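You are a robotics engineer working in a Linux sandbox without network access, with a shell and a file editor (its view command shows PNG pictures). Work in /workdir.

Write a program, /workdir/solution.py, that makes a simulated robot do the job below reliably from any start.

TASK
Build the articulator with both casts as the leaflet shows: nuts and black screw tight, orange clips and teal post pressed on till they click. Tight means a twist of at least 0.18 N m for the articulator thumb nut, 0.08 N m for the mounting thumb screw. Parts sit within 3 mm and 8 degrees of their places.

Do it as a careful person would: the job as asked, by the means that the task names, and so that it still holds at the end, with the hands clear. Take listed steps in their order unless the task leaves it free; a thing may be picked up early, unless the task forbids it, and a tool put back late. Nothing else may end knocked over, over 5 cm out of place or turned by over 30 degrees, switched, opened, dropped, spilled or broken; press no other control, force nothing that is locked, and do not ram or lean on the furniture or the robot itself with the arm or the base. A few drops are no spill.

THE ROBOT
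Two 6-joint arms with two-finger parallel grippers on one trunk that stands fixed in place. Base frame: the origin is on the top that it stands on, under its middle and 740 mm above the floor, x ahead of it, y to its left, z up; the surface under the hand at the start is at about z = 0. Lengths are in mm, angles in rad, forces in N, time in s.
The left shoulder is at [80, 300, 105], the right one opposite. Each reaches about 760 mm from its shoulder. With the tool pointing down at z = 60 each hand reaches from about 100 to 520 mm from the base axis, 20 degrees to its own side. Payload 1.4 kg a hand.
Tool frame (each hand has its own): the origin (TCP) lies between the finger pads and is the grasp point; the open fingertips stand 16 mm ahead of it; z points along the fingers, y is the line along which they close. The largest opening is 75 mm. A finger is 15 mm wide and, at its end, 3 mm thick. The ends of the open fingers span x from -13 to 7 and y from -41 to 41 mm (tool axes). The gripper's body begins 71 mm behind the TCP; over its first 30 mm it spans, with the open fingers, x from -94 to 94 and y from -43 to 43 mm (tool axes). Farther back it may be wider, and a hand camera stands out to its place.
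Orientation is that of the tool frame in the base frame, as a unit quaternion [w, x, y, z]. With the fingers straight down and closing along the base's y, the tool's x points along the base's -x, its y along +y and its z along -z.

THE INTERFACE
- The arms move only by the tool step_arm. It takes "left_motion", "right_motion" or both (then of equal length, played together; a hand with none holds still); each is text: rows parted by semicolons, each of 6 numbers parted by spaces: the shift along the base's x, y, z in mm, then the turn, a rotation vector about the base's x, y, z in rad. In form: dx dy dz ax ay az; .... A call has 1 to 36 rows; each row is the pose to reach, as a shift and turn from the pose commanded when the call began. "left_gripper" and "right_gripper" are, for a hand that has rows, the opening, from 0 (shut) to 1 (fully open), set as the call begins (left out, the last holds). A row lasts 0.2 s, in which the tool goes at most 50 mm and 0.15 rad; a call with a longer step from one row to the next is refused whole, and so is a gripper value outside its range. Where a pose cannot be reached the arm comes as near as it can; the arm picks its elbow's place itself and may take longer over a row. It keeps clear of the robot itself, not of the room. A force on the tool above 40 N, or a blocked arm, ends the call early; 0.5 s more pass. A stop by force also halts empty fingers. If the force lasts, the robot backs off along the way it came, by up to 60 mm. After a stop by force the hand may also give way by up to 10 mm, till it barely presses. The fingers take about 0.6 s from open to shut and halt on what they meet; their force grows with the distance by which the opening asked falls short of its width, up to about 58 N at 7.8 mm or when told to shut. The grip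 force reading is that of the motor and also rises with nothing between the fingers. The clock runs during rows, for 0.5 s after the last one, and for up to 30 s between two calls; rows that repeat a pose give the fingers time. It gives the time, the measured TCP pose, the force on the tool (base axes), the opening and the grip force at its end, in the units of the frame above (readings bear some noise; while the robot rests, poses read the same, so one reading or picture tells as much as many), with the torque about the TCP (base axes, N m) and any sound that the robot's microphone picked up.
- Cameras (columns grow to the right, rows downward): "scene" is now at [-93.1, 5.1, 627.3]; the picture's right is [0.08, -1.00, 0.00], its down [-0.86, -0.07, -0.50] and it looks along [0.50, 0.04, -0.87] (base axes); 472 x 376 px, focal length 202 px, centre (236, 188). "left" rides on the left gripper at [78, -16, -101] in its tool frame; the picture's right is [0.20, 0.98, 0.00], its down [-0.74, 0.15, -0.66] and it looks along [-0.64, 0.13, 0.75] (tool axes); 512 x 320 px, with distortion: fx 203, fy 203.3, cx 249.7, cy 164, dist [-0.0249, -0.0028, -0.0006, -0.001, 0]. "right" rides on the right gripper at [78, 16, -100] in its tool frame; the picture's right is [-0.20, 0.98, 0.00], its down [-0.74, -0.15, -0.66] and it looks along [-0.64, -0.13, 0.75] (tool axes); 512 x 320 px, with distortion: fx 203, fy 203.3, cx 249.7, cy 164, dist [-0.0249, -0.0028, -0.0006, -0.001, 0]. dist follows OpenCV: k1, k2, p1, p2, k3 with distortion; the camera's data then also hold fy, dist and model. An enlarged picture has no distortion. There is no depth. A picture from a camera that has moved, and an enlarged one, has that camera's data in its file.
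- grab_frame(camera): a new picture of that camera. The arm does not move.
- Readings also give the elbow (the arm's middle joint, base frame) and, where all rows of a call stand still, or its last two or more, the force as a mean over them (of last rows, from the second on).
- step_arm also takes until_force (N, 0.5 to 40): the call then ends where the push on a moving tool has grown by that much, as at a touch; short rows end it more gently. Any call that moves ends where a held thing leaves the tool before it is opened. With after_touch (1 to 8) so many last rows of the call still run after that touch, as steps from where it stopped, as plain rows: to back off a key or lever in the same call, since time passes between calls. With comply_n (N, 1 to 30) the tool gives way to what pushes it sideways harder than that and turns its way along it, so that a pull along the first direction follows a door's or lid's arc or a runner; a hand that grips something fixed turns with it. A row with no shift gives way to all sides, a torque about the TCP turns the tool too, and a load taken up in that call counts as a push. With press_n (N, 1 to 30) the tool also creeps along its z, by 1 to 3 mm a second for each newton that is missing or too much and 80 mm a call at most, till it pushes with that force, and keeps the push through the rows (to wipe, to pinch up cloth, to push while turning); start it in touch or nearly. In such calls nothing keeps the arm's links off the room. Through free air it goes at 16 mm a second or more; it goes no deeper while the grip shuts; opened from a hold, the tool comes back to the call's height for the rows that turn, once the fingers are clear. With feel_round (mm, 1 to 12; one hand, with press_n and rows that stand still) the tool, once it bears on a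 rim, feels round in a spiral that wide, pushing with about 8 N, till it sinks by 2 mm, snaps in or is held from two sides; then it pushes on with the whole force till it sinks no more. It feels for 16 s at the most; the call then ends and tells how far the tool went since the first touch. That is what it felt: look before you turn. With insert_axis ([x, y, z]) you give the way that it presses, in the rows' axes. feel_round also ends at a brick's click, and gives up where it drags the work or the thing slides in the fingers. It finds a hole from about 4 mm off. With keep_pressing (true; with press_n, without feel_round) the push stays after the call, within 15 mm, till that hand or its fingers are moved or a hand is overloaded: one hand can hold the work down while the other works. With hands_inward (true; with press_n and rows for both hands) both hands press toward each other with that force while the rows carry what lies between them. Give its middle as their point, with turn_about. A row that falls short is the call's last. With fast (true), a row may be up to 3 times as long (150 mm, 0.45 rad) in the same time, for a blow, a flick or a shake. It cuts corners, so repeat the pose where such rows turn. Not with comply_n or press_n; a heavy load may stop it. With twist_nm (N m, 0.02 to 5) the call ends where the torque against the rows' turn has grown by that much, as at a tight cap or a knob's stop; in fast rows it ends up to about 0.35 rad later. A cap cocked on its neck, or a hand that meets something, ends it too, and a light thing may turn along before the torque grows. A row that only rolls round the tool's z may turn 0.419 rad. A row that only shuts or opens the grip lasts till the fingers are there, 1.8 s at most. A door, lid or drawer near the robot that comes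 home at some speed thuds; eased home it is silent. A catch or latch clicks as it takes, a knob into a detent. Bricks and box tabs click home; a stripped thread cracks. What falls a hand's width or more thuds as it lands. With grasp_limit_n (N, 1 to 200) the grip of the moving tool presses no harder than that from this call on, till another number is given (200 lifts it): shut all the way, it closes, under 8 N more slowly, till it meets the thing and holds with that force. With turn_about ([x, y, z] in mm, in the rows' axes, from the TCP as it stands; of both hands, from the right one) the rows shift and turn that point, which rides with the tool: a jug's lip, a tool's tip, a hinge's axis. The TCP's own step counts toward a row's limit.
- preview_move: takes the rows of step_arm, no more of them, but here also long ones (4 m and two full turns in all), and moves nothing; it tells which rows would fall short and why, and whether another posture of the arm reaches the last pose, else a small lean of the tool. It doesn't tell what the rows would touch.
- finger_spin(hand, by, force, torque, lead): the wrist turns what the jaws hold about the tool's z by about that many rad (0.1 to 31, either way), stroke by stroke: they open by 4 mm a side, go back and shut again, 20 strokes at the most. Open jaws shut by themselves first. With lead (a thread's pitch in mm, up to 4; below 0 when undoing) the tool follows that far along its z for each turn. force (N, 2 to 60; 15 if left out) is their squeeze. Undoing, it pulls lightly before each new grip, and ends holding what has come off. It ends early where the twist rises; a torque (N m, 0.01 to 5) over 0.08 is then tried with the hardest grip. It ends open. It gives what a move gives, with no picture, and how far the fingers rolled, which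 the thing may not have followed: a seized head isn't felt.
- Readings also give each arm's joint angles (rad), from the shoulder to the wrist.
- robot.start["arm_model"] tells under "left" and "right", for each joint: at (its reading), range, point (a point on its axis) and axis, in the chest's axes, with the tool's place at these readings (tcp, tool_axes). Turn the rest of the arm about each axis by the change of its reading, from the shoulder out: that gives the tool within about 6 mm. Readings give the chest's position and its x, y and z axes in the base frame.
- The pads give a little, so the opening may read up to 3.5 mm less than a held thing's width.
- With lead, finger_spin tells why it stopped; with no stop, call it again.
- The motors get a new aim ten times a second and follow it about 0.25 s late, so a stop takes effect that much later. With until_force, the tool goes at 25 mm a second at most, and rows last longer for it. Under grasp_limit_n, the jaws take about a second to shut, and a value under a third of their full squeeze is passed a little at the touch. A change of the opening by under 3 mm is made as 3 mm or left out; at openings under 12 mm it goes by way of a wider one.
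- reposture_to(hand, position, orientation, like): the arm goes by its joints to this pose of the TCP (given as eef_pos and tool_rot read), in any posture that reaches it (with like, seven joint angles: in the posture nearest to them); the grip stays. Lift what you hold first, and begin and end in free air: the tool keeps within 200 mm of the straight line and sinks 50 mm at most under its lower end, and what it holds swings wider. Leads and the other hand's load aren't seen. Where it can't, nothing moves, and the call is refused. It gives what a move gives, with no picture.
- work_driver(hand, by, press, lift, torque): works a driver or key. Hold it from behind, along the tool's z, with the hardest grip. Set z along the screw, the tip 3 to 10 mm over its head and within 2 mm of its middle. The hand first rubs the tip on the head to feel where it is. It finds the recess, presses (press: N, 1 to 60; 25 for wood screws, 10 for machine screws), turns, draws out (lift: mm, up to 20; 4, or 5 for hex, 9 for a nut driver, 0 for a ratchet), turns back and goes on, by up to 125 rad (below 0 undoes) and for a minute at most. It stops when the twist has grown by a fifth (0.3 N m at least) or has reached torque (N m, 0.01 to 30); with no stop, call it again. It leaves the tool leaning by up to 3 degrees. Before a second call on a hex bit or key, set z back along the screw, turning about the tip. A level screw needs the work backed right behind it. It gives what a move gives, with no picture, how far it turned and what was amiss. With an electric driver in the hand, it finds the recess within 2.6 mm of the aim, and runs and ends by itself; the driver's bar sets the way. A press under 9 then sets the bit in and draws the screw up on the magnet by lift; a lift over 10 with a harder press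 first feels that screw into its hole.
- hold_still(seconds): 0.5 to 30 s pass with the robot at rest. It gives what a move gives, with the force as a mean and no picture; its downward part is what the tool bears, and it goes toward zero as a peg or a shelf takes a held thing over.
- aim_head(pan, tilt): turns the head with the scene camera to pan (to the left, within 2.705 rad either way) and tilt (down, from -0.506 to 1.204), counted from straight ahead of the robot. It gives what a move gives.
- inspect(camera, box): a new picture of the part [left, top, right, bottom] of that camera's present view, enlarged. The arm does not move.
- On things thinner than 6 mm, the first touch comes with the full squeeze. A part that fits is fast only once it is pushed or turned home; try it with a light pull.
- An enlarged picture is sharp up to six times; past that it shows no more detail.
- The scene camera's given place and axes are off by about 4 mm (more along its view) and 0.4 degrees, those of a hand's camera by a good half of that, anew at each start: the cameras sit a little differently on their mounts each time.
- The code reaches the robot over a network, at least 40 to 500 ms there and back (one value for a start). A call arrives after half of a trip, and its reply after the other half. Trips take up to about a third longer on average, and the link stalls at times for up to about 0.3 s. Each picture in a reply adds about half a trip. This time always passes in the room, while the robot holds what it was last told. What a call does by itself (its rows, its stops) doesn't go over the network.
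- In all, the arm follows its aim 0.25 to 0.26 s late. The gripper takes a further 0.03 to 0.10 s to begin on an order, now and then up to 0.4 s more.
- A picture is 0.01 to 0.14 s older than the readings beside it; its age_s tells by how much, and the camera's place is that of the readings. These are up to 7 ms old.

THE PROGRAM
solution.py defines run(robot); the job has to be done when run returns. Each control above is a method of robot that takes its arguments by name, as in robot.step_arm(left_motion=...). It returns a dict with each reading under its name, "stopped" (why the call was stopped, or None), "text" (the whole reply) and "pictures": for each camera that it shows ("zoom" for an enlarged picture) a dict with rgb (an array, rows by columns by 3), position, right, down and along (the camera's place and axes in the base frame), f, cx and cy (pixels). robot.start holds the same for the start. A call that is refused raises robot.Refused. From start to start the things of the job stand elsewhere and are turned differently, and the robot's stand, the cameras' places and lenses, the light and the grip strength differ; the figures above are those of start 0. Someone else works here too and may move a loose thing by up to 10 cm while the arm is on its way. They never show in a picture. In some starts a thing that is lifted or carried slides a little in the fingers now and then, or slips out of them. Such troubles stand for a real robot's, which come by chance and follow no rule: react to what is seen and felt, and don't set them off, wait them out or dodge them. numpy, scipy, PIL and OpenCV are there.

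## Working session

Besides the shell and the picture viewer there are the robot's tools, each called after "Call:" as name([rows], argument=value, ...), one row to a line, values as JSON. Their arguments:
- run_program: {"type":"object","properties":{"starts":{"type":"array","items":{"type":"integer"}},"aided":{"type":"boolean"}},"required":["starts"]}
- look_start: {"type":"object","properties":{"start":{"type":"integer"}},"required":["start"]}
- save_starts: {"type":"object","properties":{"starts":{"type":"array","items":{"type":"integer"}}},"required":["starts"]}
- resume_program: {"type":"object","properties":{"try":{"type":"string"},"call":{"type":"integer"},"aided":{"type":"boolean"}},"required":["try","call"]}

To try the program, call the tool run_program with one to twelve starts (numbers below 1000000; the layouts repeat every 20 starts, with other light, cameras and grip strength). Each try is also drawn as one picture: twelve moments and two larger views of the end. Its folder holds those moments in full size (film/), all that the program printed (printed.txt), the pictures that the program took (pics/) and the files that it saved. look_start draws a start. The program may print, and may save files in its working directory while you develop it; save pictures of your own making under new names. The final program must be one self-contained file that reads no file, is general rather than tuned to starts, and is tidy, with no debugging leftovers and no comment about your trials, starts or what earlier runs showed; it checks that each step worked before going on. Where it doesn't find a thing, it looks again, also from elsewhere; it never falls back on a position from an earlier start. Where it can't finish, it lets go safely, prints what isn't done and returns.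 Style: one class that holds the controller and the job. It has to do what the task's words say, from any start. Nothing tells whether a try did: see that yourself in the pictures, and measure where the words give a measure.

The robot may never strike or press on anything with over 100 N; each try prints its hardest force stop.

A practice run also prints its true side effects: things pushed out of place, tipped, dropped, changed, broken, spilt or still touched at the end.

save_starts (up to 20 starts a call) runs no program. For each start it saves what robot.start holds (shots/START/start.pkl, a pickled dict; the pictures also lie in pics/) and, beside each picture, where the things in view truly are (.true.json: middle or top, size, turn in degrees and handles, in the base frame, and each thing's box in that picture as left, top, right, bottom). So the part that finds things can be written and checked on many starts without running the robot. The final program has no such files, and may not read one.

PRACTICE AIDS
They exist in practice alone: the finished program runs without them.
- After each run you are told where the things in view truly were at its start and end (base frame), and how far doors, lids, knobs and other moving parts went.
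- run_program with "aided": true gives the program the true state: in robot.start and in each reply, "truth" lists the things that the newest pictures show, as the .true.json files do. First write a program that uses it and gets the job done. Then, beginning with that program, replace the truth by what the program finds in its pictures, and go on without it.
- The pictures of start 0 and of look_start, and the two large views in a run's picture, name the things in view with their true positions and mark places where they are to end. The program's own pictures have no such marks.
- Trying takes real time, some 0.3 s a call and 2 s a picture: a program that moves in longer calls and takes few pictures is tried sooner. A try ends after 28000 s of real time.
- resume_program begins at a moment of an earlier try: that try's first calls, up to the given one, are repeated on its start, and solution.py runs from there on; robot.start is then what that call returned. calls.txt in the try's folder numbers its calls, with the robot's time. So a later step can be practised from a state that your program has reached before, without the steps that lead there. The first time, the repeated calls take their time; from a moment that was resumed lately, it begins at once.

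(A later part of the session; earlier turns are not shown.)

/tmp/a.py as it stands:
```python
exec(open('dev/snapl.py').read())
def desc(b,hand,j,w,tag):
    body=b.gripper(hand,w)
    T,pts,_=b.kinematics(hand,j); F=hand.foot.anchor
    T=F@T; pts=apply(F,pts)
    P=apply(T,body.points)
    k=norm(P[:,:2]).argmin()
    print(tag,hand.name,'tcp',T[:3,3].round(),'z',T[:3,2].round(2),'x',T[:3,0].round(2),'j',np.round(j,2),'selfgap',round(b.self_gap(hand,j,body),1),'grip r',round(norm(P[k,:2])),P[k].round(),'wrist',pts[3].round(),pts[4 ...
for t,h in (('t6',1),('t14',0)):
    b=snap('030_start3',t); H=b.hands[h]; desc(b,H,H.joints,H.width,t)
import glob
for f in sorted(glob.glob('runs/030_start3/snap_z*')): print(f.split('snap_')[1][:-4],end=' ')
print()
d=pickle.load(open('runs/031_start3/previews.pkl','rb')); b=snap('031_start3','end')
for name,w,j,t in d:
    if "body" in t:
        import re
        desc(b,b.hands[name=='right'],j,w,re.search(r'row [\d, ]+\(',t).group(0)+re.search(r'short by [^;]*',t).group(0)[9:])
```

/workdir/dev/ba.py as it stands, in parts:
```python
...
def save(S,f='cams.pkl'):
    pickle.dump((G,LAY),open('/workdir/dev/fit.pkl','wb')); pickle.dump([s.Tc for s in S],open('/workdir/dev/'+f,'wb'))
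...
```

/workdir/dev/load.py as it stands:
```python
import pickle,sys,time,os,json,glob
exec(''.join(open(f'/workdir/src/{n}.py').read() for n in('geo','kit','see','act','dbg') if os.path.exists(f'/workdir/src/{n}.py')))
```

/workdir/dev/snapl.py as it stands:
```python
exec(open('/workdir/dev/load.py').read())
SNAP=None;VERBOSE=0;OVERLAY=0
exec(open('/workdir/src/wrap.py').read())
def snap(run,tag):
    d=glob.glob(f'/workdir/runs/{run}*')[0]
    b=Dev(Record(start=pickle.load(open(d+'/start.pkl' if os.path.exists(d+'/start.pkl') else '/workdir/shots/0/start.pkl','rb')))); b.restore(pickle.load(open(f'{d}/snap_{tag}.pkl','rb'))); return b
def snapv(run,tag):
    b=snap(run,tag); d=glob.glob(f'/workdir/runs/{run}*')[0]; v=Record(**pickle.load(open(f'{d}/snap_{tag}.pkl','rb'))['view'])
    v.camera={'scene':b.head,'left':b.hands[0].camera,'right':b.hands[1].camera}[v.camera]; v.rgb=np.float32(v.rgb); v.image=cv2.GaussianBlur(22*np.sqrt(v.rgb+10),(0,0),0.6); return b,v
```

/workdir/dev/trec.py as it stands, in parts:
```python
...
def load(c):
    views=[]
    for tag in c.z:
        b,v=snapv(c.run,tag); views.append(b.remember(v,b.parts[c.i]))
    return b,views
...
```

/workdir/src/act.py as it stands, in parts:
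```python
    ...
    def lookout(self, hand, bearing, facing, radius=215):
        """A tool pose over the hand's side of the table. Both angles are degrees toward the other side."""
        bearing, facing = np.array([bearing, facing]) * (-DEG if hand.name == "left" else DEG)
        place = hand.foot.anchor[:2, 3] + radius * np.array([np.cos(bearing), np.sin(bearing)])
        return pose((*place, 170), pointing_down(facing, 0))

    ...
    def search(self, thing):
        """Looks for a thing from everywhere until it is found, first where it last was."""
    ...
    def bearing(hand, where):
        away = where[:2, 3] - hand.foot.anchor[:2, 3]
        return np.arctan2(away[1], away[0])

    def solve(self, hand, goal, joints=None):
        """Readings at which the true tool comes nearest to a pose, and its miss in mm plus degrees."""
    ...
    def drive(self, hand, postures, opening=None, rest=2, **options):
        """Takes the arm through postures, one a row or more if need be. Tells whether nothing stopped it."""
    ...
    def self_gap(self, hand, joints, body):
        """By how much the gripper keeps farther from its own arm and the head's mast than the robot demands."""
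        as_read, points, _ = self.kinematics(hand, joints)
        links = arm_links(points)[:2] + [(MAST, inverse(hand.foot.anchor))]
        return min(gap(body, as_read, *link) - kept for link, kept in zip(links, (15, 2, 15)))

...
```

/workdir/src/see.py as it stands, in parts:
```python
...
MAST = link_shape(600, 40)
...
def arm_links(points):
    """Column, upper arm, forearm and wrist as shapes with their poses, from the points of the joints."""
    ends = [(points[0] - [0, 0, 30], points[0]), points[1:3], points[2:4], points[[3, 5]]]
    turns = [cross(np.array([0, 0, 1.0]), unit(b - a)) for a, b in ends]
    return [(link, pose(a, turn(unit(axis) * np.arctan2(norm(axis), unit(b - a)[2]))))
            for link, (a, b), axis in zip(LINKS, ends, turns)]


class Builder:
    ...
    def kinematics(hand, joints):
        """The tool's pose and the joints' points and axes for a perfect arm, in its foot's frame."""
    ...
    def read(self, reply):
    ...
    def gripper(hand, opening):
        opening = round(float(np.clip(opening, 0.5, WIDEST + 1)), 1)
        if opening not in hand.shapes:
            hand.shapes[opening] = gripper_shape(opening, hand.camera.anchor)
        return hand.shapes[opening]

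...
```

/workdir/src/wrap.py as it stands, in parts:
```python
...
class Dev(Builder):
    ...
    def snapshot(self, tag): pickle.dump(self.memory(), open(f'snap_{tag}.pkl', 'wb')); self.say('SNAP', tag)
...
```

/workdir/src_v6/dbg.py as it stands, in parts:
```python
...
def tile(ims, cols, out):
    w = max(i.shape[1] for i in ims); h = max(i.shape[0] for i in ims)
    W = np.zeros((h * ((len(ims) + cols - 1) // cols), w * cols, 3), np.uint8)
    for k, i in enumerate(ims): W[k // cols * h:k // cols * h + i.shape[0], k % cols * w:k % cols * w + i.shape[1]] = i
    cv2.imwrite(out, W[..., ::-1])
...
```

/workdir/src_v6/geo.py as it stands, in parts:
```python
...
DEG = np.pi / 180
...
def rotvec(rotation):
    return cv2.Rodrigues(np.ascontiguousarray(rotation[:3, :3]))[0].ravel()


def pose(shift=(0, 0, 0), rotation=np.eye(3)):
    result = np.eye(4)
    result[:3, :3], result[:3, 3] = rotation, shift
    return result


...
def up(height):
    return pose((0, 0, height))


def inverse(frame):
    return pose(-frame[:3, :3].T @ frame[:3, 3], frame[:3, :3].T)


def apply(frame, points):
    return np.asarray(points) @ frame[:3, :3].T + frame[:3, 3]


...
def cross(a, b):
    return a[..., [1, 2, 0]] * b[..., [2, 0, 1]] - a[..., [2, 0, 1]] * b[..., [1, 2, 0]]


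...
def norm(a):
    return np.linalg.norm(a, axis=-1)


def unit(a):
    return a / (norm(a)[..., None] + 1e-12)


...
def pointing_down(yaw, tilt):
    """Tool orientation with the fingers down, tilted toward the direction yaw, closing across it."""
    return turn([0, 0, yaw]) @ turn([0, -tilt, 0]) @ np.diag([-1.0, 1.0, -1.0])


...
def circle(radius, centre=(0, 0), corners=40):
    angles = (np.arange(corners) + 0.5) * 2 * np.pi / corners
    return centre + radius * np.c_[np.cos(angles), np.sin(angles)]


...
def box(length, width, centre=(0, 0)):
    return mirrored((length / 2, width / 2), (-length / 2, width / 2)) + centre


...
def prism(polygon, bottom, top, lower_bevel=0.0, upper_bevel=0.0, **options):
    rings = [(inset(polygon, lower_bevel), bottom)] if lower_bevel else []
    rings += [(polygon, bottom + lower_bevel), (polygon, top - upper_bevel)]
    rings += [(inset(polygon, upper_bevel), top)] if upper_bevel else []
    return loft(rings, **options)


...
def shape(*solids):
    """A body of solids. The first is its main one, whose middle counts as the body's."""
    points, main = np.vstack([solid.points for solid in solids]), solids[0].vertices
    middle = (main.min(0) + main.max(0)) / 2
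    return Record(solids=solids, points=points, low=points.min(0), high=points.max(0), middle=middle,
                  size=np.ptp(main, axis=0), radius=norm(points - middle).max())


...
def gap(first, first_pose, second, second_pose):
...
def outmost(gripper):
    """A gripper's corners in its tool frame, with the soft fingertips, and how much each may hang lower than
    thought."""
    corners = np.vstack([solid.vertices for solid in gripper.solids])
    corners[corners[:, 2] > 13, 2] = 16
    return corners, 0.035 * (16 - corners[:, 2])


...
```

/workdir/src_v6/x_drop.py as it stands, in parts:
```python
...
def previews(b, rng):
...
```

View /workdir/runs/033_start29/film.png

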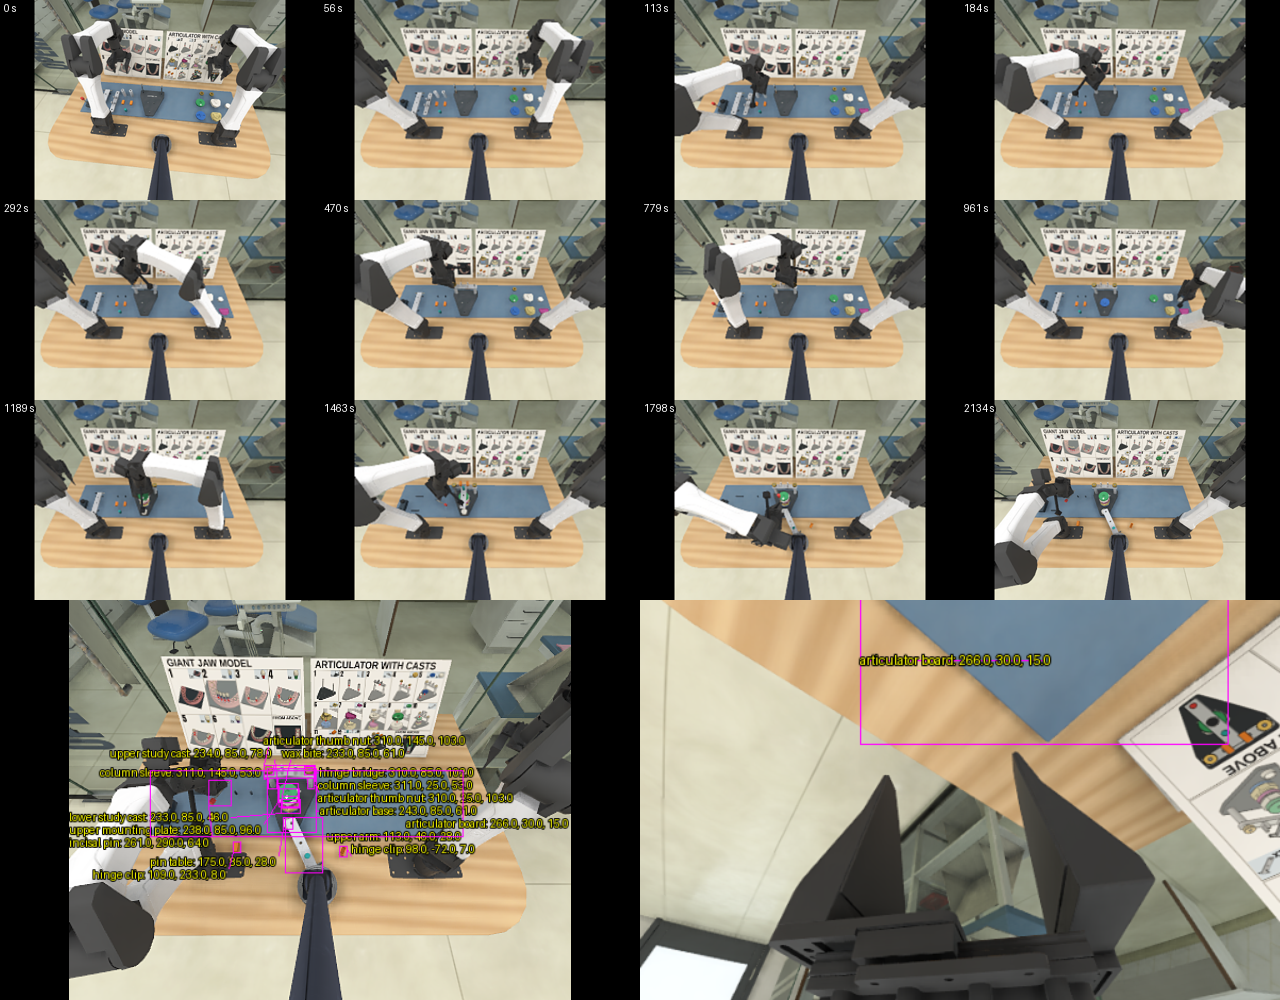

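```bash
cd /workdir && ls runs/033_start29 | tr '\n' ' ' | cut -c1-1500; echo; ls runs/033_start29/film; cat > /tmp/d.py <<'E'
exec(open('dev/snapl.py').read())
def desc(b,hand,j,w,tag):
    body=b.gripper(hand,w)
    T0,pts0,_=b.kinematics(hand,j); F=hand.foot.anchor
    T=F@T0; pts=apply(F,pts0)
    P=apply(T,body.points)
    k=norm(P[:,:2]).argmin(); c=norm(P[:,:2]-F[:2,3]).argmin()
    print(tag,hand.name,'tcp',T[:3,3].round(),'z',T[:3,2].round(2),'x',T[:3,0].round(2),'j',np.round(j,2),'gaps',[round(gap(body,T0,*l)) for l in arm_links(pts0)[:3]],'mast r',round(norm(P[k,:2])),P[k].round(),'col r',round(norm(P[c,:2]-F[:2,3])),P[c].round(),'wrist',pts[3].round(),pts[4].round(),pts[5].round())
E
cat /tmp/d.py - > /tmp/a.py <<'E'
import glob,re
for f in sorted(glob.glob('runs/033_start29/snap_v*'),key=lambda f:int(re.findall(r'v(\d+)',f)[0]))+['snap_end.pkl']:
    t=f.split('snap_')[1][:-4]
    if t=='end' or 830<int(t[1:])<836 or 900<int(t[1:])<945 or 980<int(t[1:])<990:
        b=snap('033_start29',t); H=b.hands[0]; desc(b,H,H.joints,H.width,t)
E
python3 /tmp/a.py | cut -c1-260 | awk 'NR%2==1 || /^end/'
```

```text
calls.txt film film.png ov_0831.jpg ov_0839.jpg ov_0840.jpg ov_0852.jpg ov_0858.jpg ov_0859.jpg ov_0861.jpg ov_0862.jpg ov_0870.jpg ov_0879.jpg ov_0903.jpg ov_0904.jpg ov_0906.jpg ov_0907.jpg ov_0909.jpg ov_0910.jpg ov_0912.jpg ov_0913.jpg ov_0915.jpg ov_0916.jpg ov_0917.jpg ov_0918.jpg ov_0920.jpg ov_0921.jpg ov_0923.jpg ov_0924.jpg ov_0926.jpg ov_0927.jpg ov_0929.jpg ov_0930.jpg ov_0932.jpg ov_0933.jpg ov_0936.jpg ov_0937.jpg ov_0939.jpg ov_0940.jpg ov_0942.jpg ov_0943.jpg ov_0945.jpg ov_0946.jpg ov_0948.jpg ov_0949.jpg ov_0951.jpg ov_0952.jpg ov_0954.jpg ov_0955.jpg ov_0957.jpg ov_0958.jpg ov_0960.jpg ov_0961.jpg ov_0963.jpg ov_0964.jpg ov_0966.jpg ov_0967.jpg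 ov_0969.jpg ov_0970.jpg ov_0972.jpg ov_0973.jpg ov_0975.jpg ov_0976.jpg ov_0978.jpg ov_0979.jpg ov_0981.jpg ov_0982.jpg ov_0984.jpg ov_0985.jpg ov_0987.jpg ov_0988.jpg ov_0990.jpg ov_0991.jpg ov_0993.jpg ov_0994.jpg ov_0996.jpg ov_0997.jpg ov_0999.jpg ov_1000.jpg ov_1002.jpg ov_1003.jpg ov_1005.jpg ov_1006.jpg ov_1008.jpg ov_1009.jpg ov_1025.jpg ov_1098.jpg ov_1108.jpg pics printed.txt snap_15.pkl snap_end.pkl snap_v1000.pkl snap_v1002.pkl snap_v1003.pkl snap_v1005.pkl snap_v1006.pkl snap_v1008.pkl snap_v1009.pkl snap_v1025.pkl snap_v1098.pkl snap_v1108.pkl snap_v831.pkl snap_v839.pkl snap_v840.pkl snap_v852.pkl snap_v858.pkl snap_v859.pkl snap_v861.pkl snap_v862.pkl snap_v870.pkl snap_v879.pkl snap_v903.pkl snap_v904.pkl snap_v906.pkl snap_v907.pkl snap_v909.pkl snap_v910.pkl snap_v912.pkl snap_v913.pkl snap_v915.pk

00_0s.png
01_56s.png
02_113s.png
03_184s.png
04_292s.png
05_470s.png
06_779s.png
07_961s.png
08_1189s.png
09_1463s.png
10_1798s.png
11_2134s.png
v831 left tcp [154.  79. 119.] z [ 0.91 -0.3  -0.28] x [ 0.27 -0.09  0.96] j [ 1.96 -0.02  2.58  0.82  2.84 -1.32] gaps [50, 50, 13] mast r 78 [ 23.  75. 165.] col r 135 [ 20. 171.  67.] wrist [-16. 117. 196.] [-24.  98. 115.] [ 23. 123. 114.]
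v904 left tcp [150.  96. 159.] z [ 0.66 -0.16 -0.73] x [ 0.71 -0.18  0.68] j [ 1.87 -0.34  2.27  1.27  2.32 -1.5 ] gaps [50, 50, 50] mast r 83 [ 20.  81. 229.] col r 132 [ 30. 172. 164.] wrist [  7. 126. 324.] [ -4.  93. 248.] [ 31. 125. 224.]
v907 left tcp [153.  88. 152.] z [ 0.7  -0.2  -0.68] x [ 0.67 -0.15  0.73] j [ 1.87 -0.33  2.33  1.17  2.39 -1.5 ] gaps [50, 50, 50] mast r 78 [ 22.  75. 139.] col r 136 [ 29. 168. 199.] wrist [  7. 126. 308.] [ -4.  90. 233.] [ 32. 121. 210.]
v910 left tcp [153.  88. 152.] z [ 0.71 -0.18 -0.68] x [ 0.67 -0.14  0.73] j [ 1.87 -0.31  2.32  1.18  2.39 -1.47] gaps [50, 50, 50] mast r 76 [ 19.  73. 142.] col r 139 [ 31. 164. 202.] wrist [  5. 122. 307.] [ -5.  87. 231.] [ 31. 118. 209.]
v913 left tcp [153.  86. 139.] z [ 0.72 -0.19 -0.67] x [ 0.66 -0.12  0.74] j [ 1.87 -0.28  2.36  1.12  2.4  -1.45] gaps [50, 50, 50] mast r 72 [ 19.  70. 128.] col r 142 [ 32. 161. 191.] wrist [  3. 118. 292.] [ -7.  85. 216.] [ 30. 116. 194.]
v916 left tcp [151.  78.  89.] z [ 0.72 -0.18 -0.67] x [ 0.66 -0.1   0.74] j [ 1.87 -0.14  2.47  0.88  2.41 -1.42] gaps [50, 50, 37] mast r 61 [13. 59. 81.] col r 152 [ 35. 150. 148.] wrist [  0. 107. 242.] [-10.  74. 165.] [ 27. 105. 144.]
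v918 left tcp [151.  78.  89.] z [ 0.72 -0.18 -0.67] x [ 0.66 -0.1   0.74] j [ 1.87 -0.14  2.47  0.88  2.41 -1.42] gaps [50, 50, 37] mast r 61 [13. 59. 81.] col r 152 [ 35. 150. 148.] wrist [  0. 107. 242.] [-10.  74. 165.] [ 27. 105. 144.]
v921 left tcp [151.  78.  87.] z [ 0.72 -0.17 -0.67] x [ 0.66 -0.11  0.74] j [ 1.87 -0.13  2.47  0.88  2.41 -1.42] gaps [50, 50, 37] mast r 61 [14. 59. 79.] col r 153 [ 36. 149. 146.] wrist [  0. 105. 240.] [-10.  73. 163.] [ 27. 105. 142.]
v924 left tcp [154.  78.  86.] z [ 0.74 -0.17 -0.65] x [ 0.64 -0.07  0.76] j [ 1.87 -0.11  2.48  0.85  2.44 -1.39] gaps [50, 50, 35] mast r 59 [14. 57. 77.] col r 153 [ 42. 148. 147.] wrist [  1. 105. 233.] [ -9.  73. 156.] [ 28. 104. 137.]
v927 left tcp [154.  79.  85.] z [ 0.75 -0.17 -0.64] x [ 0.64 -0.08  0.76] j [ 1.87 -0.11  2.48  0.85  2.44 -1.39] gaps [50, 50, 35] mast r 60 [14. 58. 76.] col r 153 [ 42. 148. 146.] wrist [  0. 104. 232.] [-10.  73. 155.] [ 28. 104. 136.]
v930 left tcp [154.  79.  83.] z [ 0.75 -0.16 -0.64] x [ 0.64 -0.08  0.76] j [ 1.87 -0.1   2.48  0.85  2.44 -1.38] gaps [50, 50, 35] mast r 60 [14. 58. 74.] col r 153 [ 41. 148. 144.] wrist [ -1. 103. 230.] [-10.  72. 153.] [ 28. 104. 134.]
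v933 left tcp [153.  80.  83.] z [ 0.75 -0.17 -0.64] x [ 0.64 -0.07  0.77] j [ 1.87 -0.09  2.48  0.85  2.44 -1.37] gaps [50, 50, 35] mast r 59 [13. 58. 74.] col r 153 [ 43. 148. 147.] wrist [ -2. 103. 230.] [-11.  73. 152.] [ 27. 104. 133.]
v937 left tcp [155.  79.  82.] z [ 0.76 -0.17 -0.63] x [ 0.62 -0.07  0.78] j [ 1.87 -0.09  2.5   0.83  2.46 -1.38] gaps [50, 50, 34] mast r 60 [15. 58. 71.] col r 152 [ 41. 149. 140.] wrist [ -1. 104. 226.] [-11.  74. 148.] [ 28. 105. 130.]
v940 left tcp [155.  79.  82.] z [ 0.76 -0.17 -0.63] x [ 0.62 -0.07  0.78] j [ 1.87 -0.09  2.5   0.83  2.46 -1.38] gaps [50, 50, 34] mast r 60 [15. 58. 71.] col r 152 [ 41. 149. 140.] wrist [ -1. 104. 226.] [-11.  74. 148.] [ 28. 105. 130.]
v943 left tcp [155.  79.  82.] z [ 0.76 -0.17 -0.63] x [ 0.62 -0.07  0.78] j [ 1.87 -0.09  2.5   0.83  2.46 -1.38] gaps [50, 50, 34] mast r 60 [15. 58. 71.] col r 152 [ 41. 149. 140.] wrist [ -1. 104. 226.] [-11.  74. 148.] [ 28. 105. 130.]
v982 left tcp [152.  83. 101.] z [ 0.77 -0.16 -0.62] x [ 0.61 -0.1   0.79] j [ 1.9  -0.12  2.44  0.97  2.47 -1.35] gaps [50, 50, 36] mast r 64 [12. 63. 87.] col r 150 [ 34. 152. 156.] wrist [ -7. 102. 242.] [-16.  77. 163.] [ 24. 108. 148.]
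v985 left tcp [152.  83. 101.] z [ 0.77 -0.16 -0.62] x [ 0.61 -0.1   0.79] j [ 1.9  -0.12  2.44  0.97  2.47 -1.35] gaps [50, 50, 36] mast r 64 [12. 63. 87.] col r 150 [ 34. 152. 156.] wrist [ -7. 102. 242.] [-16.  77. 163.] [ 24. 108. 148.]
v988 left tcp [152.  83. 101.] z [ 0.77 -0.16 -0.62] x [ 0.61 -0.1   0.79] j [ 1.9  -0.12  2.44  0.97  2.47 -1.35] gaps [50, 50, 36] mast r 64 [12. 63. 87.] col r 150 [ 34. 152. 156.] wrist [ -7. 102. 242.] [-16.  77. 163.] [ 24. 108. 148.]
end left tcp [276. 285.  79.] z [ 0.7  -0.28 -0.66] x [-0.62  0.24 -0.75] j [-0.16 -0.83  2.67  0.52  1.18 -0.37] gaps [13, 10, 50] mast r 325 [160. 283. 162.] col r 60 [120. 308.  75.] wrist [137. 312. 275.] [215. 325. 250.] [212. 311. 199.]
```

```bash
cd /workdir && cat > src/x_body.py <<'E'

def experiment(b):
    rng = np.random.default_rng(5); out = []
    for hand in b.hands: b.drive(hand, [b.solve(hand, b.lookout(hand, -40, -40, 250))[0]])
    for hand in b.hands:
        axis = hand.foot.anchor[:2, 3]
        for opening in (20, 75):
            b.drive(hand, [b.solve(hand, up(40) @ b.lookout(hand, 10, 10, 300))[0]], opening, rest=4); n = 0
            while n < 330:
                mast = n % 4 == 0
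                if mast: p = np.array([rng.uniform(90, 200), rng.uniform(-130, 130), rng.uniform(20, 170)]); way = np.array([110, 0, 0])
                else:
                    a = rng.uniform(-85, 85) * DEG; u = np.array([np.cos(a), np.sin(a), 0])
                    p = np.r_[axis, rng.uniform(18, 60) if n % 2 else rng.uniform(60, 190)] + rng.uniform(80, 190) * u; way = 140 * u
                T = pose(p, pointing_down(b.bearing(hand, pose(p)) + rng.uniform(-115, 115) * DEG, rng.uniform(-55, 55) * DEG))
                j, miss = b.solve(hand, T)
                if miss > .3 or b.self_gap(hand, j, hand.body) > (25 if mast else 5) or apply(T, outmost(hand.body)[0])[:, 2].min() < 2: continue
                j1, miss = b.solve(hand, pose(way) @ T, j)
                if miss > .3 or b.self_gap(hand, j1, hand.body) < 25: continue
                n += 1
                origin = b.kinematics(hand, hand.aim)[0]; rows = []
                for q in list(np.linspace(hand.aim, j1, 5)[1:]) + [j]:
                    W = b.kinematics(hand, q)[0]; r = rotvec(W @ inverse(origin))
                    if rows: r = min(r, r - 2 * np.pi * unit(r), key=lambda r: norm(r - rows[-1][3:]))
                    rows.append(np.r_[W[:3, 3] - origin[:3, 3], r])
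                try: r = b.robot.preview_move(**{hand.name + '_motion': '; '.join(' '.join(f'{v:.4f}' for v in w) for w in rows)})
                except b.robot.Refused: continue
                out.append((hand.name, hand.width, j1, j, r['text']))
        b.drive(hand, [b.solve(hand, b.lookout(hand, -40, -40, 250))[0]])
    pickle.dump(out, open('previews.pkl', 'wb')); b.snapshot('end')
E
python3 dev/make.py --exp x_body
```

```text
(no output)
```

Call:
run_program(starts=[3], aided=true)

```text
start 3: the program ran to its end; ended at 518 s after 1328 calls; force stops 0; side effects: none; picture: runs/034_start3/film.png
truly, at the start (base frame, mm): column sleeve middle [286.0, 215.0, 39.0], turned -90.0 degrees; column sleeve middle [286.0, 265.0, 39.0], turned -90.0 degrees; hinge bridge middle [233.0, 315.0, 26.0], turned 0.0 degrees; pin table middle [266.0, -395.0, 14.0], turned -90.0 degrees; lower mounting plate middle [186.0, -220.0, 16.0], turned -90.0 degrees; lower study cast middle [184.0, -310.0, 22.0], turned -90.0 degrees; upper study cast middle [270.0, -315.0, 25.0], turned -90.0 degrees; upper mounting plate middle [274.0, -225.0, 14.0], turned -90.0 degrees; upper arm middle [236.0, 385.0, 23.0], turned -90.0 degrees; incisal pin middle [191.0, 460.0, 56.0], turned -90.0 degrees; articulator thumb nut middle [344.0, -240.0, 16.0], turned -90.0 degrees; hinge clip middle [231.0, 210.0, 15.0], turned -90.0 degrees; articulator thumb nut middle [344.0, -305.0, 16.0], turned -90.0 degrees; hinge clip middle [231.0, 262.0, 15.0], turned -90.0 degrees; rest post middle [176.0, 230.0, 22.0], turned -90.0 degrees; jaw leaflet middle [551.0, 255.0, 133.0], turned -90.0 degrees
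truly, at the end (base frame, mm): column sleeve middle [286.0, 215.0, 39.0], turned -90.0 degrees; column sleeve middle [286.0, 265.0, 39.0], turned -90.0 degrees; hinge bridge middle [233.0, 315.0, 26.0], turned 0.0 degrees; pin table middle [266.0, -395.0, 14.0], turned -90.0 degrees; lower mounting plate middle [186.0, -220.0, 16.0], turned -90.0 degrees; lower study cast middle [184.0, -310.0, 22.0], turned -90.0 degrees; wax bite middle [182.0, -398.0, 13.0], turned -90.0 degrees; upper study cast middle [270.0, -315.0, 25.0], turned -90.0 degrees; upper mounting plate middle [274.0, -225.0, 14.0], turned -90.0 degrees; upper arm middle [236.0, 385.0, 23.0], turned -90.0 degrees; articulator thumb nut middle [344.0, -240.0, 16.0], turned -90.0 degrees; hinge clip middle [231.0, 210.0, 15.0], turned -90.0 degrees; articulator thumb nut middle [344.0, -305.0, 16.0], turned -90.0 degrees; hinge clip middle [231.0, 262.0, 15.0], turned -90.0 degrees; mounting thumb screw middle [236.0, 460.0, 32.0], turned -90.0 degrees; rest post middle [176.0, 230.0, 22.0], turned -90.0 degrees
[8 518s] SNAP end
real clock 17:44:47
real time 337 cpu 31
```

```bash
cd /workdir && cat > /tmp/a.py <<'E'
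exec(open('dev/snapl.py').read())
import re,collections
d=pickle.load(open('runs/034_start3/previews.pkl','rb')); b=snap('034_start3','end')
print(collections.Counter(re.sub(r'-?\d+\.\d+','N',t)[5:95] for *_,t in d).most_common(8))
S=[]
for name,w,j1,j,t in d:
    hand=b.hands[name=='right']; A=b.kinematics(hand,j1)[0]; B=b.kinematics(hand,j)[0]
    m=re.search(r'short: row 5 \(row 5: the arm would meet the robot.s body; short by ([\d.]+) mm and ([\d.]+)',t)
    if t.startswith('every'): S.append((name,w,j,0))
    elif m and float(m[2])<0.01:
        s=float(m[1]); L=norm((A-B)[:3,3])
        if s>L-3: continue
        # interpolate as read
        q=j1+(j-j1)*(1-s/L); G=B.copy(); G[:3,3]+=s*unit((A-B)[:3,3])
        for _ in range(8):
            T,p,a=b.kinematics(hand,q); J=np.vstack([cross(a,T[:3,3]-p).T,a.T]); q=q+np.linalg.solve(J,np.r_[G[:3,3]-T[:3,3],rotvec(G@inverse(T))])
        S.append((name,w,q,1))
pickle.dump(S,open('/tmp/S.pkl','wb'))
rows=[]
for name,w,q,edge in S:
    hand=b.hands[name=='right']; body=b.gripper(hand,w); T,p,_=b.kinematics(hand,q); L=arm_links(p); M=(MAST,inverse(hand.foot.anchor))
    rows.append((edge,w,gap(body,T,*L[0]),gap(body,T,*L[1]),gap(body,T,*M),gap(*L[3],*L[0]),gap(*L[3],*L[1]),gap(*L[3],*M),apply(hand.foot.anchor@T,body.points)[:,2].min()))
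R=np.array(rows); np.save('/tmp/R.npy',R); E=R[R[:,0]==1]; O=R[R[:,0]==0]; print(len(E),len(O))
for k,n in enumerate(['col','upper','mast','wr-col','wr-upper','wr-mast']):
    print(n,'ok pct',np.percentile(O[:,2+k],[0,2,10,30]).round(),'edge pct',np.percentile(E[:,2+k],[0,2,10,30,50]).round())
E
python3 /tmp/a.py
```

```text
[(' row is in reach', 617), ("hand would fall short: row 5 (row 5: the arm would meet the robot's body; short by N mm an", 354), (" hand would fall short: row 5 (row 5: the arm would meet the robot's body; short by N mm a", 349)]
700 617
col ok pct [-5.  5. 11. 18.] edge pct [-10.   2.   6.  10.  14.]
upper ok pct [-12.  -8.  -2.   5.] edge pct [-13.  -9.  -4.  -0.   3.]
mast ok pct [-37. -28.  -6.  16.] edge pct [-35. -22.  50.  50.  50.]
wr-col ok pct [13. 29. 50. 50.] edge pct [ 8. 21. 50. 50. 50.]
wr-upper ok pct [ 5. 17. 42. 50.] edge pct [-3. 12. 22. 50. 50.]
wr-mast ok pct [-36. -18.  10.  50.] edge pct [-40.  -8.  50.  50.  50.]
```

```bash
cd /workdir && cat > /tmp/a.py <<'E'
exec(open('dev/snapl.py').read())
import matplotlib; matplotlib.use('Agg')
E
python3 -c "import matplotlib; print('mpl')"; python3 -c "import torch" 2>&1 | tail -1; cat > /tmp/a.py <<'E'
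exec(open('dev/snapl.py').read())
from scipy.optimize import least_squares
S=pickle.load(open('/tmp/S.pkl','rb')); R=np.load('/tmp/R.npy'); b=snap('034_start3','end')
E=R[R[:,0]==1]; O=R[R[:,0]==0]
for a,c,m in ((7.5,-5.5,7.5),(15,2,15),(15,8,0),(20,8,0),(20,12,0),(25,15,0)):
    f=lambda X:((X[:,2]>a)&(X[:,3]>c)&(X[:,4]>m)&(X[:,7]>0)).mean().round(2)
    print(a,c,m,'edge inside allowed',f(E),'ok allowed',f(O))
for w in (20,75):
    X=E[np.abs(E[:,1]-w)<5]; print(w,'col edge',np.percentile(X[(X[:,3]>15)&(X[:,4]>40),2],[10,50,90]).round(),'upper edge',np.percentile(X[(X[:,2]>25)&(X[:,4]>40),3],[10,50,90]).round())
# nearest gripper point (tool frame) at edges
for k,nm in ((0,'col'),(1,'upper')):
    out=[]
    for (name,w,q,edge),r in zip(S,R):
        if not edge or r[4]<40 or (r[3]<15 if k==0 else r[2]<25): continue
        hand=b.hands[name=='right']; body=b.gripper(hand,w); T,p,_=b.kinematics(hand,q); l,F=arm_links(p)[k]
        P=apply(inverse(F)@T,body.points); s=l.solids[0]; i=(P@s.normals.T-s.offsets).max(1).argmin()
        out.append(np.r_[body.points[i]*[1,1 if name=='left' else -1,1],P[i],r[2+k]])
    out=np.array(out); print(nm,len(out))
    from scipy.cluster.vq import kmeans2
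    c,l=kmeans2(out[:,:3],9,seed=1,minit='++')
    for i in range(9): print('  ',c[i].round(),(l==i).sum(),'link z',np.percentile(out[l==i,5],[10,90]).round(),'gap',np.percentile(out[l==i,6],[10,50,90]).round())
E
python3 /tmp/a.py
```

```text
ModuleNotFoundError: No module named 'torch'
7.5 -5.5 7.5 edge inside allowed 0.75 ok allowed 0.72
15 2 15 edge inside allowed 0.27 ok allowed 0.42
15 8 0 edge inside allowed 0.2 ok allowed 0.43
20 8 0 edge inside allowed 0.18 ok allowed 0.33
20 12 0 edge inside allowed 0.16 ok allowed 0.33
25 15 0 edge inside allowed 0.12 ok allowed 0.33
20 col edge [13. 38. 50.] upper edge [-9. 14. 50.]
75 col edge [12. 41. 50.] upper edge [-4. 19. 48.]
col 100
   [   8.   45. -127.] 7 link z [ 72. 119.] gap [25. 37. 50.]
   [  86.   -5. -131.] 14 link z [ 8. 49.] gap [ 9. 33. 50.]
   [  5. -36. -13.] 5 link z [16. 53.] gap [37. 39. 50.]
   [-21. -56. -92.] 9 link z [ 48. 105.] gap [40. 50. 50.]
   [ 103.  -35. -115.] 20 link z [ 4. 28.] gap [ 2. 28. 47.]
   [ 5. 30. 12.] 5 link z [-6. 19.] gap [21. 36. 47.]
   [  6. -59. -55.] 12 link z [47. 74.] gap [24. 37. 50.]
   [  3.  59. -65.] 21 link z [47. 89.] gap [37. 50. 50.]
   [ 104.   -9. -106.] 7 link z [ 12. 120.] gap [13. 28. 50.]
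upper 145
   [  97.  -34. -118.] 42 link z [-66. 103.] gap [-7.  3. 50.]
   [   5.   26. -134.] 8 link z [-63. -39.] gap [23. 46. 50.]
   [  0. -58. -60.] 23 link z [-37. -10.] gap [11. 16. 31.]
   [  6.  44. -67.] 9 link z [-41.   2.] gap [15. 23. 50.]
   [  6.  64. -50.] 12 link z [-49.   1.] gap [17. 27. 50.]
   [ 109.   -9. -114.] 27 link z [ 29. 111.] gap [-11.  -4.  46.]
   [-75.  66. -53.] 1 link z [-18. -18.] gap [14. 14. 14.]
   [-32. -59. -62.] 10 link z [-53. -22.] gap [12. 23. 38.]
   [-23.  58. -63.] 13 link z [-44. -22.] gap [12. 20. 50.]Traceback (most recent call last):
  File "<string>", line 1, in <module>
    import matplotlib; print('mpl')
    ^^^^^^^^^^^^^^^^^
ModuleNotFoundError: No module named 'matplotlib'
```

```bash
cd /workdir && cat > /tmp/a.py <<'E'
exec(open('dev/snapl.py').read())
S=pickle.load(open('/tmp/S.pkl','rb')); R=np.load('/tmp/R.npy'); b=snap('034_start3','end')
print([h.foot.anchor[:3,3] for h in b.hands], b.hands[0].points.round())
# occupancy carving: voxels touched by gripper in OK or edge poses are free
for name,sg in (('left',1),('right',-1)):
    pass
G=np.zeros((80,80,50),int)
for (name,w,q,edge),r in zip(S,R):
    hand=b.hands[name=='right']; body=b.gripper(hand,w); T,p,_=b.kinematics(hand,q); P=apply(hand.foot.anchor@T,body.points)-np.r_[hand.foot.anchor[:2,3],0]
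    I=np.int64((P+[200,200,0])/5); I=I[((I>=0)&(I<[80,80,50])).all(1)]; G[tuple(I.T)]+=1
ims=[]
for z in range(0,200,20):
    im=np.uint8(255*(G[:,:,z//5:z//5+4].sum(2)>0)); im=cv2.cvtColor(cv2.resize(im[::-1,::-1],None,fx=3,fy=3,interpolation=0),cv2.COLOR_GRAY2RGB); cv2.circle(im,(120,120),30,(255,0,0)); cv2.putText(im,str(z),(5,230),0,.6,(0,255,0)); ims.append(im)
G=np.zeros((80,80,50),int)
for (name,w,q,edge),r in zip(S,R):
    hand=b.hands[name=='right']; body=b.gripper(hand,w); T,p,_=b.kinematics(hand,q); P=apply(hand.foot.anchor@T,body.points)
    I=np.int64((P+[200,200,0])/5); I=I[((I>=0)&(I<[80,80,50])).all(1)]; G[tuple(I.T)]+=1
for z in range(0,250,50):
    im=np.uint8(255*(G[:,:,z//5:z//5+10].sum(2)>0)); im=cv2.cvtColor(cv2.resize(im[::-1,::-1],None,fx=3,fy=3,interpolation=0),cv2.COLOR_GRAY2RGB); cv2.circle(im,(120,120),24,(255,0,0)); cv2.putText(im,'m'+str(z),(5,230),0,.6,(0,255,0)); ims.append(im)
tile(ims,5,'/tmp/o.png')
E
python3 /tmp/a.py
```

```text
[array([ 59.9, 300.1,  64.1]), array([  59.9, -299.9,   64.1])] [[  0.   0.   0.]
 [ 20.  -0.  41.]
 [134.  -1. 279.]
 [386.  -2. 286.]
 [424.  -3. 212.]
 [384.  -3. 177.]]
```

View /tmp/o.png

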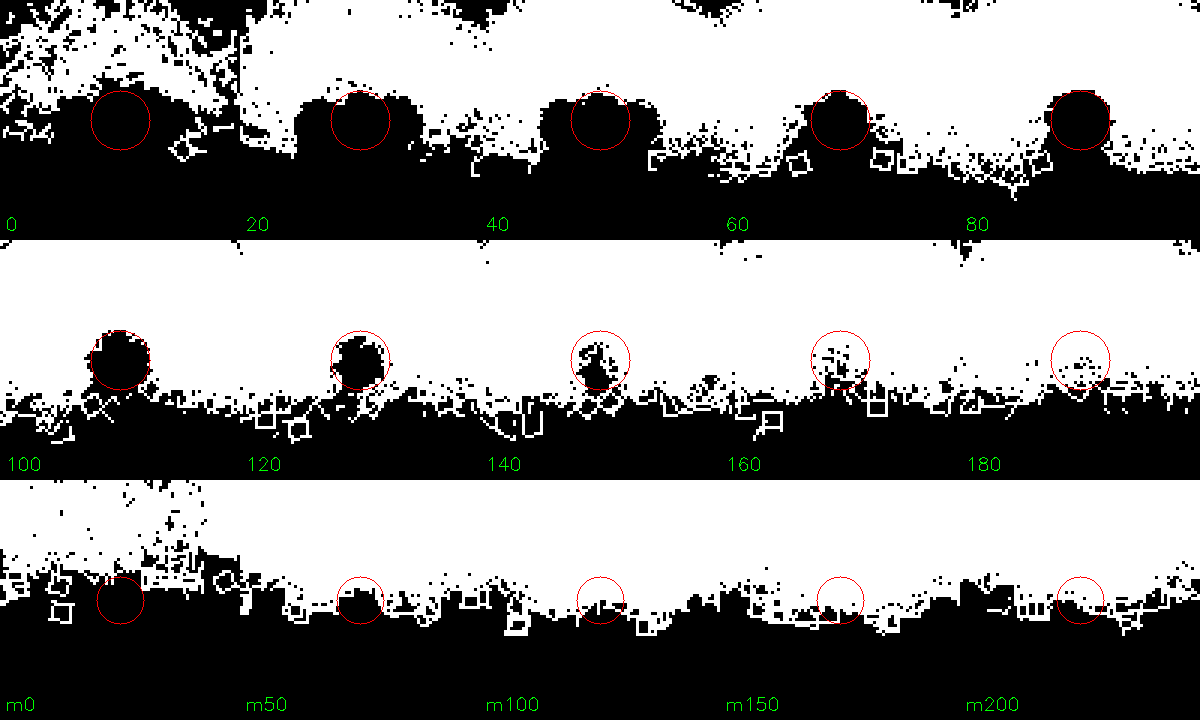

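```bash
cd /workdir && cat > /tmp/a.py <<'E'
exec(open('dev/snapl.py').read())
S=pickle.load(open('/tmp/S.pkl','rb')); R=np.load('/tmp/R.npy'); b=snap('034_start3','end')
FOOT=shape(prism(box(72,200),-64,-10))
X=[];W=[];GP=[]
for (name,w,q,edge),r in zip(S,R):
    hand=b.hands[name=='right']; body=b.gripper(hand,w); T,p,_=b.kinematics(hand,q); L=arm_links(p)
    X.append((gap(body,T,FOOT,np.eye(4)),gap(*L[3],FOOT,np.eye(4)))); W.append(apply(hand.foot.anchor,p)); GP.append(apply(hand.foot.anchor@T,body.points))
R=np.c_[R,X]; W=np.array(W); e=R[:,0]==1
near=np.array([norm(g[:,:2]).min() for g in GP])<130
near&=np.array([np.abs(w[5,1])<170 for w in W])&(R[:,2]>30)&(R[:,3]>15)&(R[:,9]>25)
print('near mast',near.sum(),(near&e).sum())
for k,n in ((2,'col'),(3,'upper'),(9,'foot'),(6,'wr-upper')):
    o=[j for j in (2,3,9) if j!=k]; m=~near
    for j,t in zip((2,3,9),(18,10,14)):
        if j!=k: m&=R[:,j]>t
    print(n,(m&e).sum(),'edge',np.percentile(R[m&e,k],[5,25,50,75,90,97]).round(),'ok',np.percentile(R[~e,k],[0,1,5]).round())
for a,c,f in ((10,-2,4),(15,2,8),(15,5,10),(18,8,12),(20,10,15)):
    g=lambda X:((X[:,2]>a)&(X[:,3]>c)&(X[:,9]>f)).mean().round(2)
    print(a,c,f,'edge inside allowed',g(R[e&~near]),'ok allowed',g(R[~e&~near]))
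for cx in (0,-20,-40,-60):
    gm=np.array([norm(g[:,:2]-[cx,0]).min() for g in GP]); wm=np.array([norm(np.vstack([np.linspace(w[2],w[3],9),w[4:]])[:,:2]-[cx,0]).min() for w in W])
    print(cx,'ok grip',np.percentile(gm[near&~e],[0,3,10]).round(),'ok wrist',np.percentile(wm[near&~e],[0,3,10]).round(), 'edge min(grip,wrist-35)',np.percentile(np.minimum(gm,wm-35)[near&e],[5,25,50,75,95]).round())
for i in np.flatnonzero(near&e)[:40]:
    g=GP[i]; k=norm(g[:,:2]-[-30,0]).argmin(); print(g[k].round(),W[i,3].round(),W[i,4].round(),end=' | ')
E
python3 /tmp/a.py
```

```text
near mast 328 35
col 5 edge [ 8. 10. 11. 16. 36. 46.] ok [-5.  4.  9.]
upper 73 edge [-11.  -7.  -1.   1.   4.   6.] ok [-12.  -9.  -4.]
foot 115 edge [-6. -1.  2.  5.  9. 10.] ok [-2.  3.  8.]
wr-upper 1 edge [50. 50. 50. 50. 50. 50.] ok [ 5. 13. 22.]
10 -2 4 edge inside allowed 0.43 ok allowed 0.7
15 2 8 edge inside allowed 0.09 ok allowed 0.4
15 5 10 edge inside allowed 0.02 ok allowed 0.29
18 8 12 edge inside allowed 0.0 ok allowed 0.1
20 10 15 edge inside allowed 0.0 ok allowed 0.02
0 ok grip [ 0.  6. 20.] ok wrist [ 4. 41. 59.] edge min(grip,wrist-35) [-14.   1.  16.  29.  43.]
-20 ok grip [ 4. 21. 35.] ok wrist [16. 58. 78.] edge min(grip,wrist-35) [-0. 17. 32. 47. 63.]
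-40 ok grip [ 5. 36. 49.] ok wrist [36. 74. 96.] edge min(grip,wrist-35) [18. 35. 49. 66. 82.]
-60 ok grip [22. 50. 66.] ok wrist [ 56.  93. 116.] edge min(grip,wrist-35) [ 38.  55.  67.  86. 102.]
[ -1.  18. 157.] [ 49.  -4. 277.] [ 49. -30. 197.] | [ 23. -33.  62.] [ 78. -16. 257.] [ 81. -79. 202.] | [  2. -25. 108.] [129.  30. 271.] [138.  -8. 196.] | [25. 17. 75.] [115.  23. 268.] [129. -45. 221.] | [ -7.  -4. 165.] [ 14.  28. 296.] [  8.  -8. 220.] | [ -5.  11. 120.] [ 16. -54. 246.] [ 16. -56. 162.] | [ 26.  -1. 112.] [ 75.  20. 310.] [ 79. -38. 250.] | [ 17. -28. 116.] [ 71. -62. 238.] [ 72. -81. 157.] | [ -9.  -1. 221.] [ 37.  71. 336.] [ 29.  -7. 308.] | [-11.  -8. 149.] [ 38.   9. 340.] [ 32. -62. 297.] | [  7.  12. 162.] [ 50.   9. 279.] [ 49. -25. 202.] | [ 16. -16. 104.] [ 36. -58. 232.] [  33. -103.  161.] | [29. 11. 90.] [108. -21. 274.] [114. -62. 202.] | [ -2.  65. 133.] [ 20. 116. 267.] [ 10.  69. 199.] | [ 11. -39. 121.] [ 36. -84. 241.] [ 32. -53. 163.] | [  2. -27.  66.] [ 72. -73. 281.] [ 75. -20. 216.] | [  5.  -6. 164.] [ 62.  20. 283.] [ 63.  46. 203.] | [ -2.   3. 153.] [149.  22. 281.] [160.  62. 208.] | [-10.  -7. 184.] [ 27. -14. 302.] [ 23.  17. 224.] | [45. 14. 32.] [108. -12. 252.] [118.  46. 193.] | [42. 25. 53.] [101.  12. 249.] [106.  45. 172.] | [ 8. 12. 67.] [ 25.  65. 199.] [ 22.  94. 121.] | [  9.   5. 126.] [ 10.  37. 260.] [  4.  79. 188.] | [ 15.  -4. 100.] [133. -55. 275.] [144. -17. 201.] | [  5.  51. 119.] [ 56.  84. 237.] [ 56. 107. 157.] | [ 11.   1. 152.] [ 68.  31. 270.] [ 68.  63. 193.] | [ 23.   5. 115.] [ 32.   3. 248.] [ 28.  47. 177.] | [  0. -18. 169.] [ 21. -58. 292.] [ 17. -30. 213.] | [ 25. -20.  83.] [ 95.   8. 257.] [ 97.  33. 177.] | [27.  5. 92.] [ 81.  -3. 290.] [ 83.  30. 213.] | [39. 13. 42.] [100. -34. 245.]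 [112.  44. 215.] | [-16.  -9. 210.] [  8. -53. 329.] [  2. -25. 250.] | [26. -3. 88.] [ 94.  35. 259.] [ 95.  41. 175.] | [  3.  22. 105.] [127.  -1. 283.] [137.  44. 212.] | [ -6.  11. 134.] [124.  29. 299.] [133.  78. 232.] | 
```

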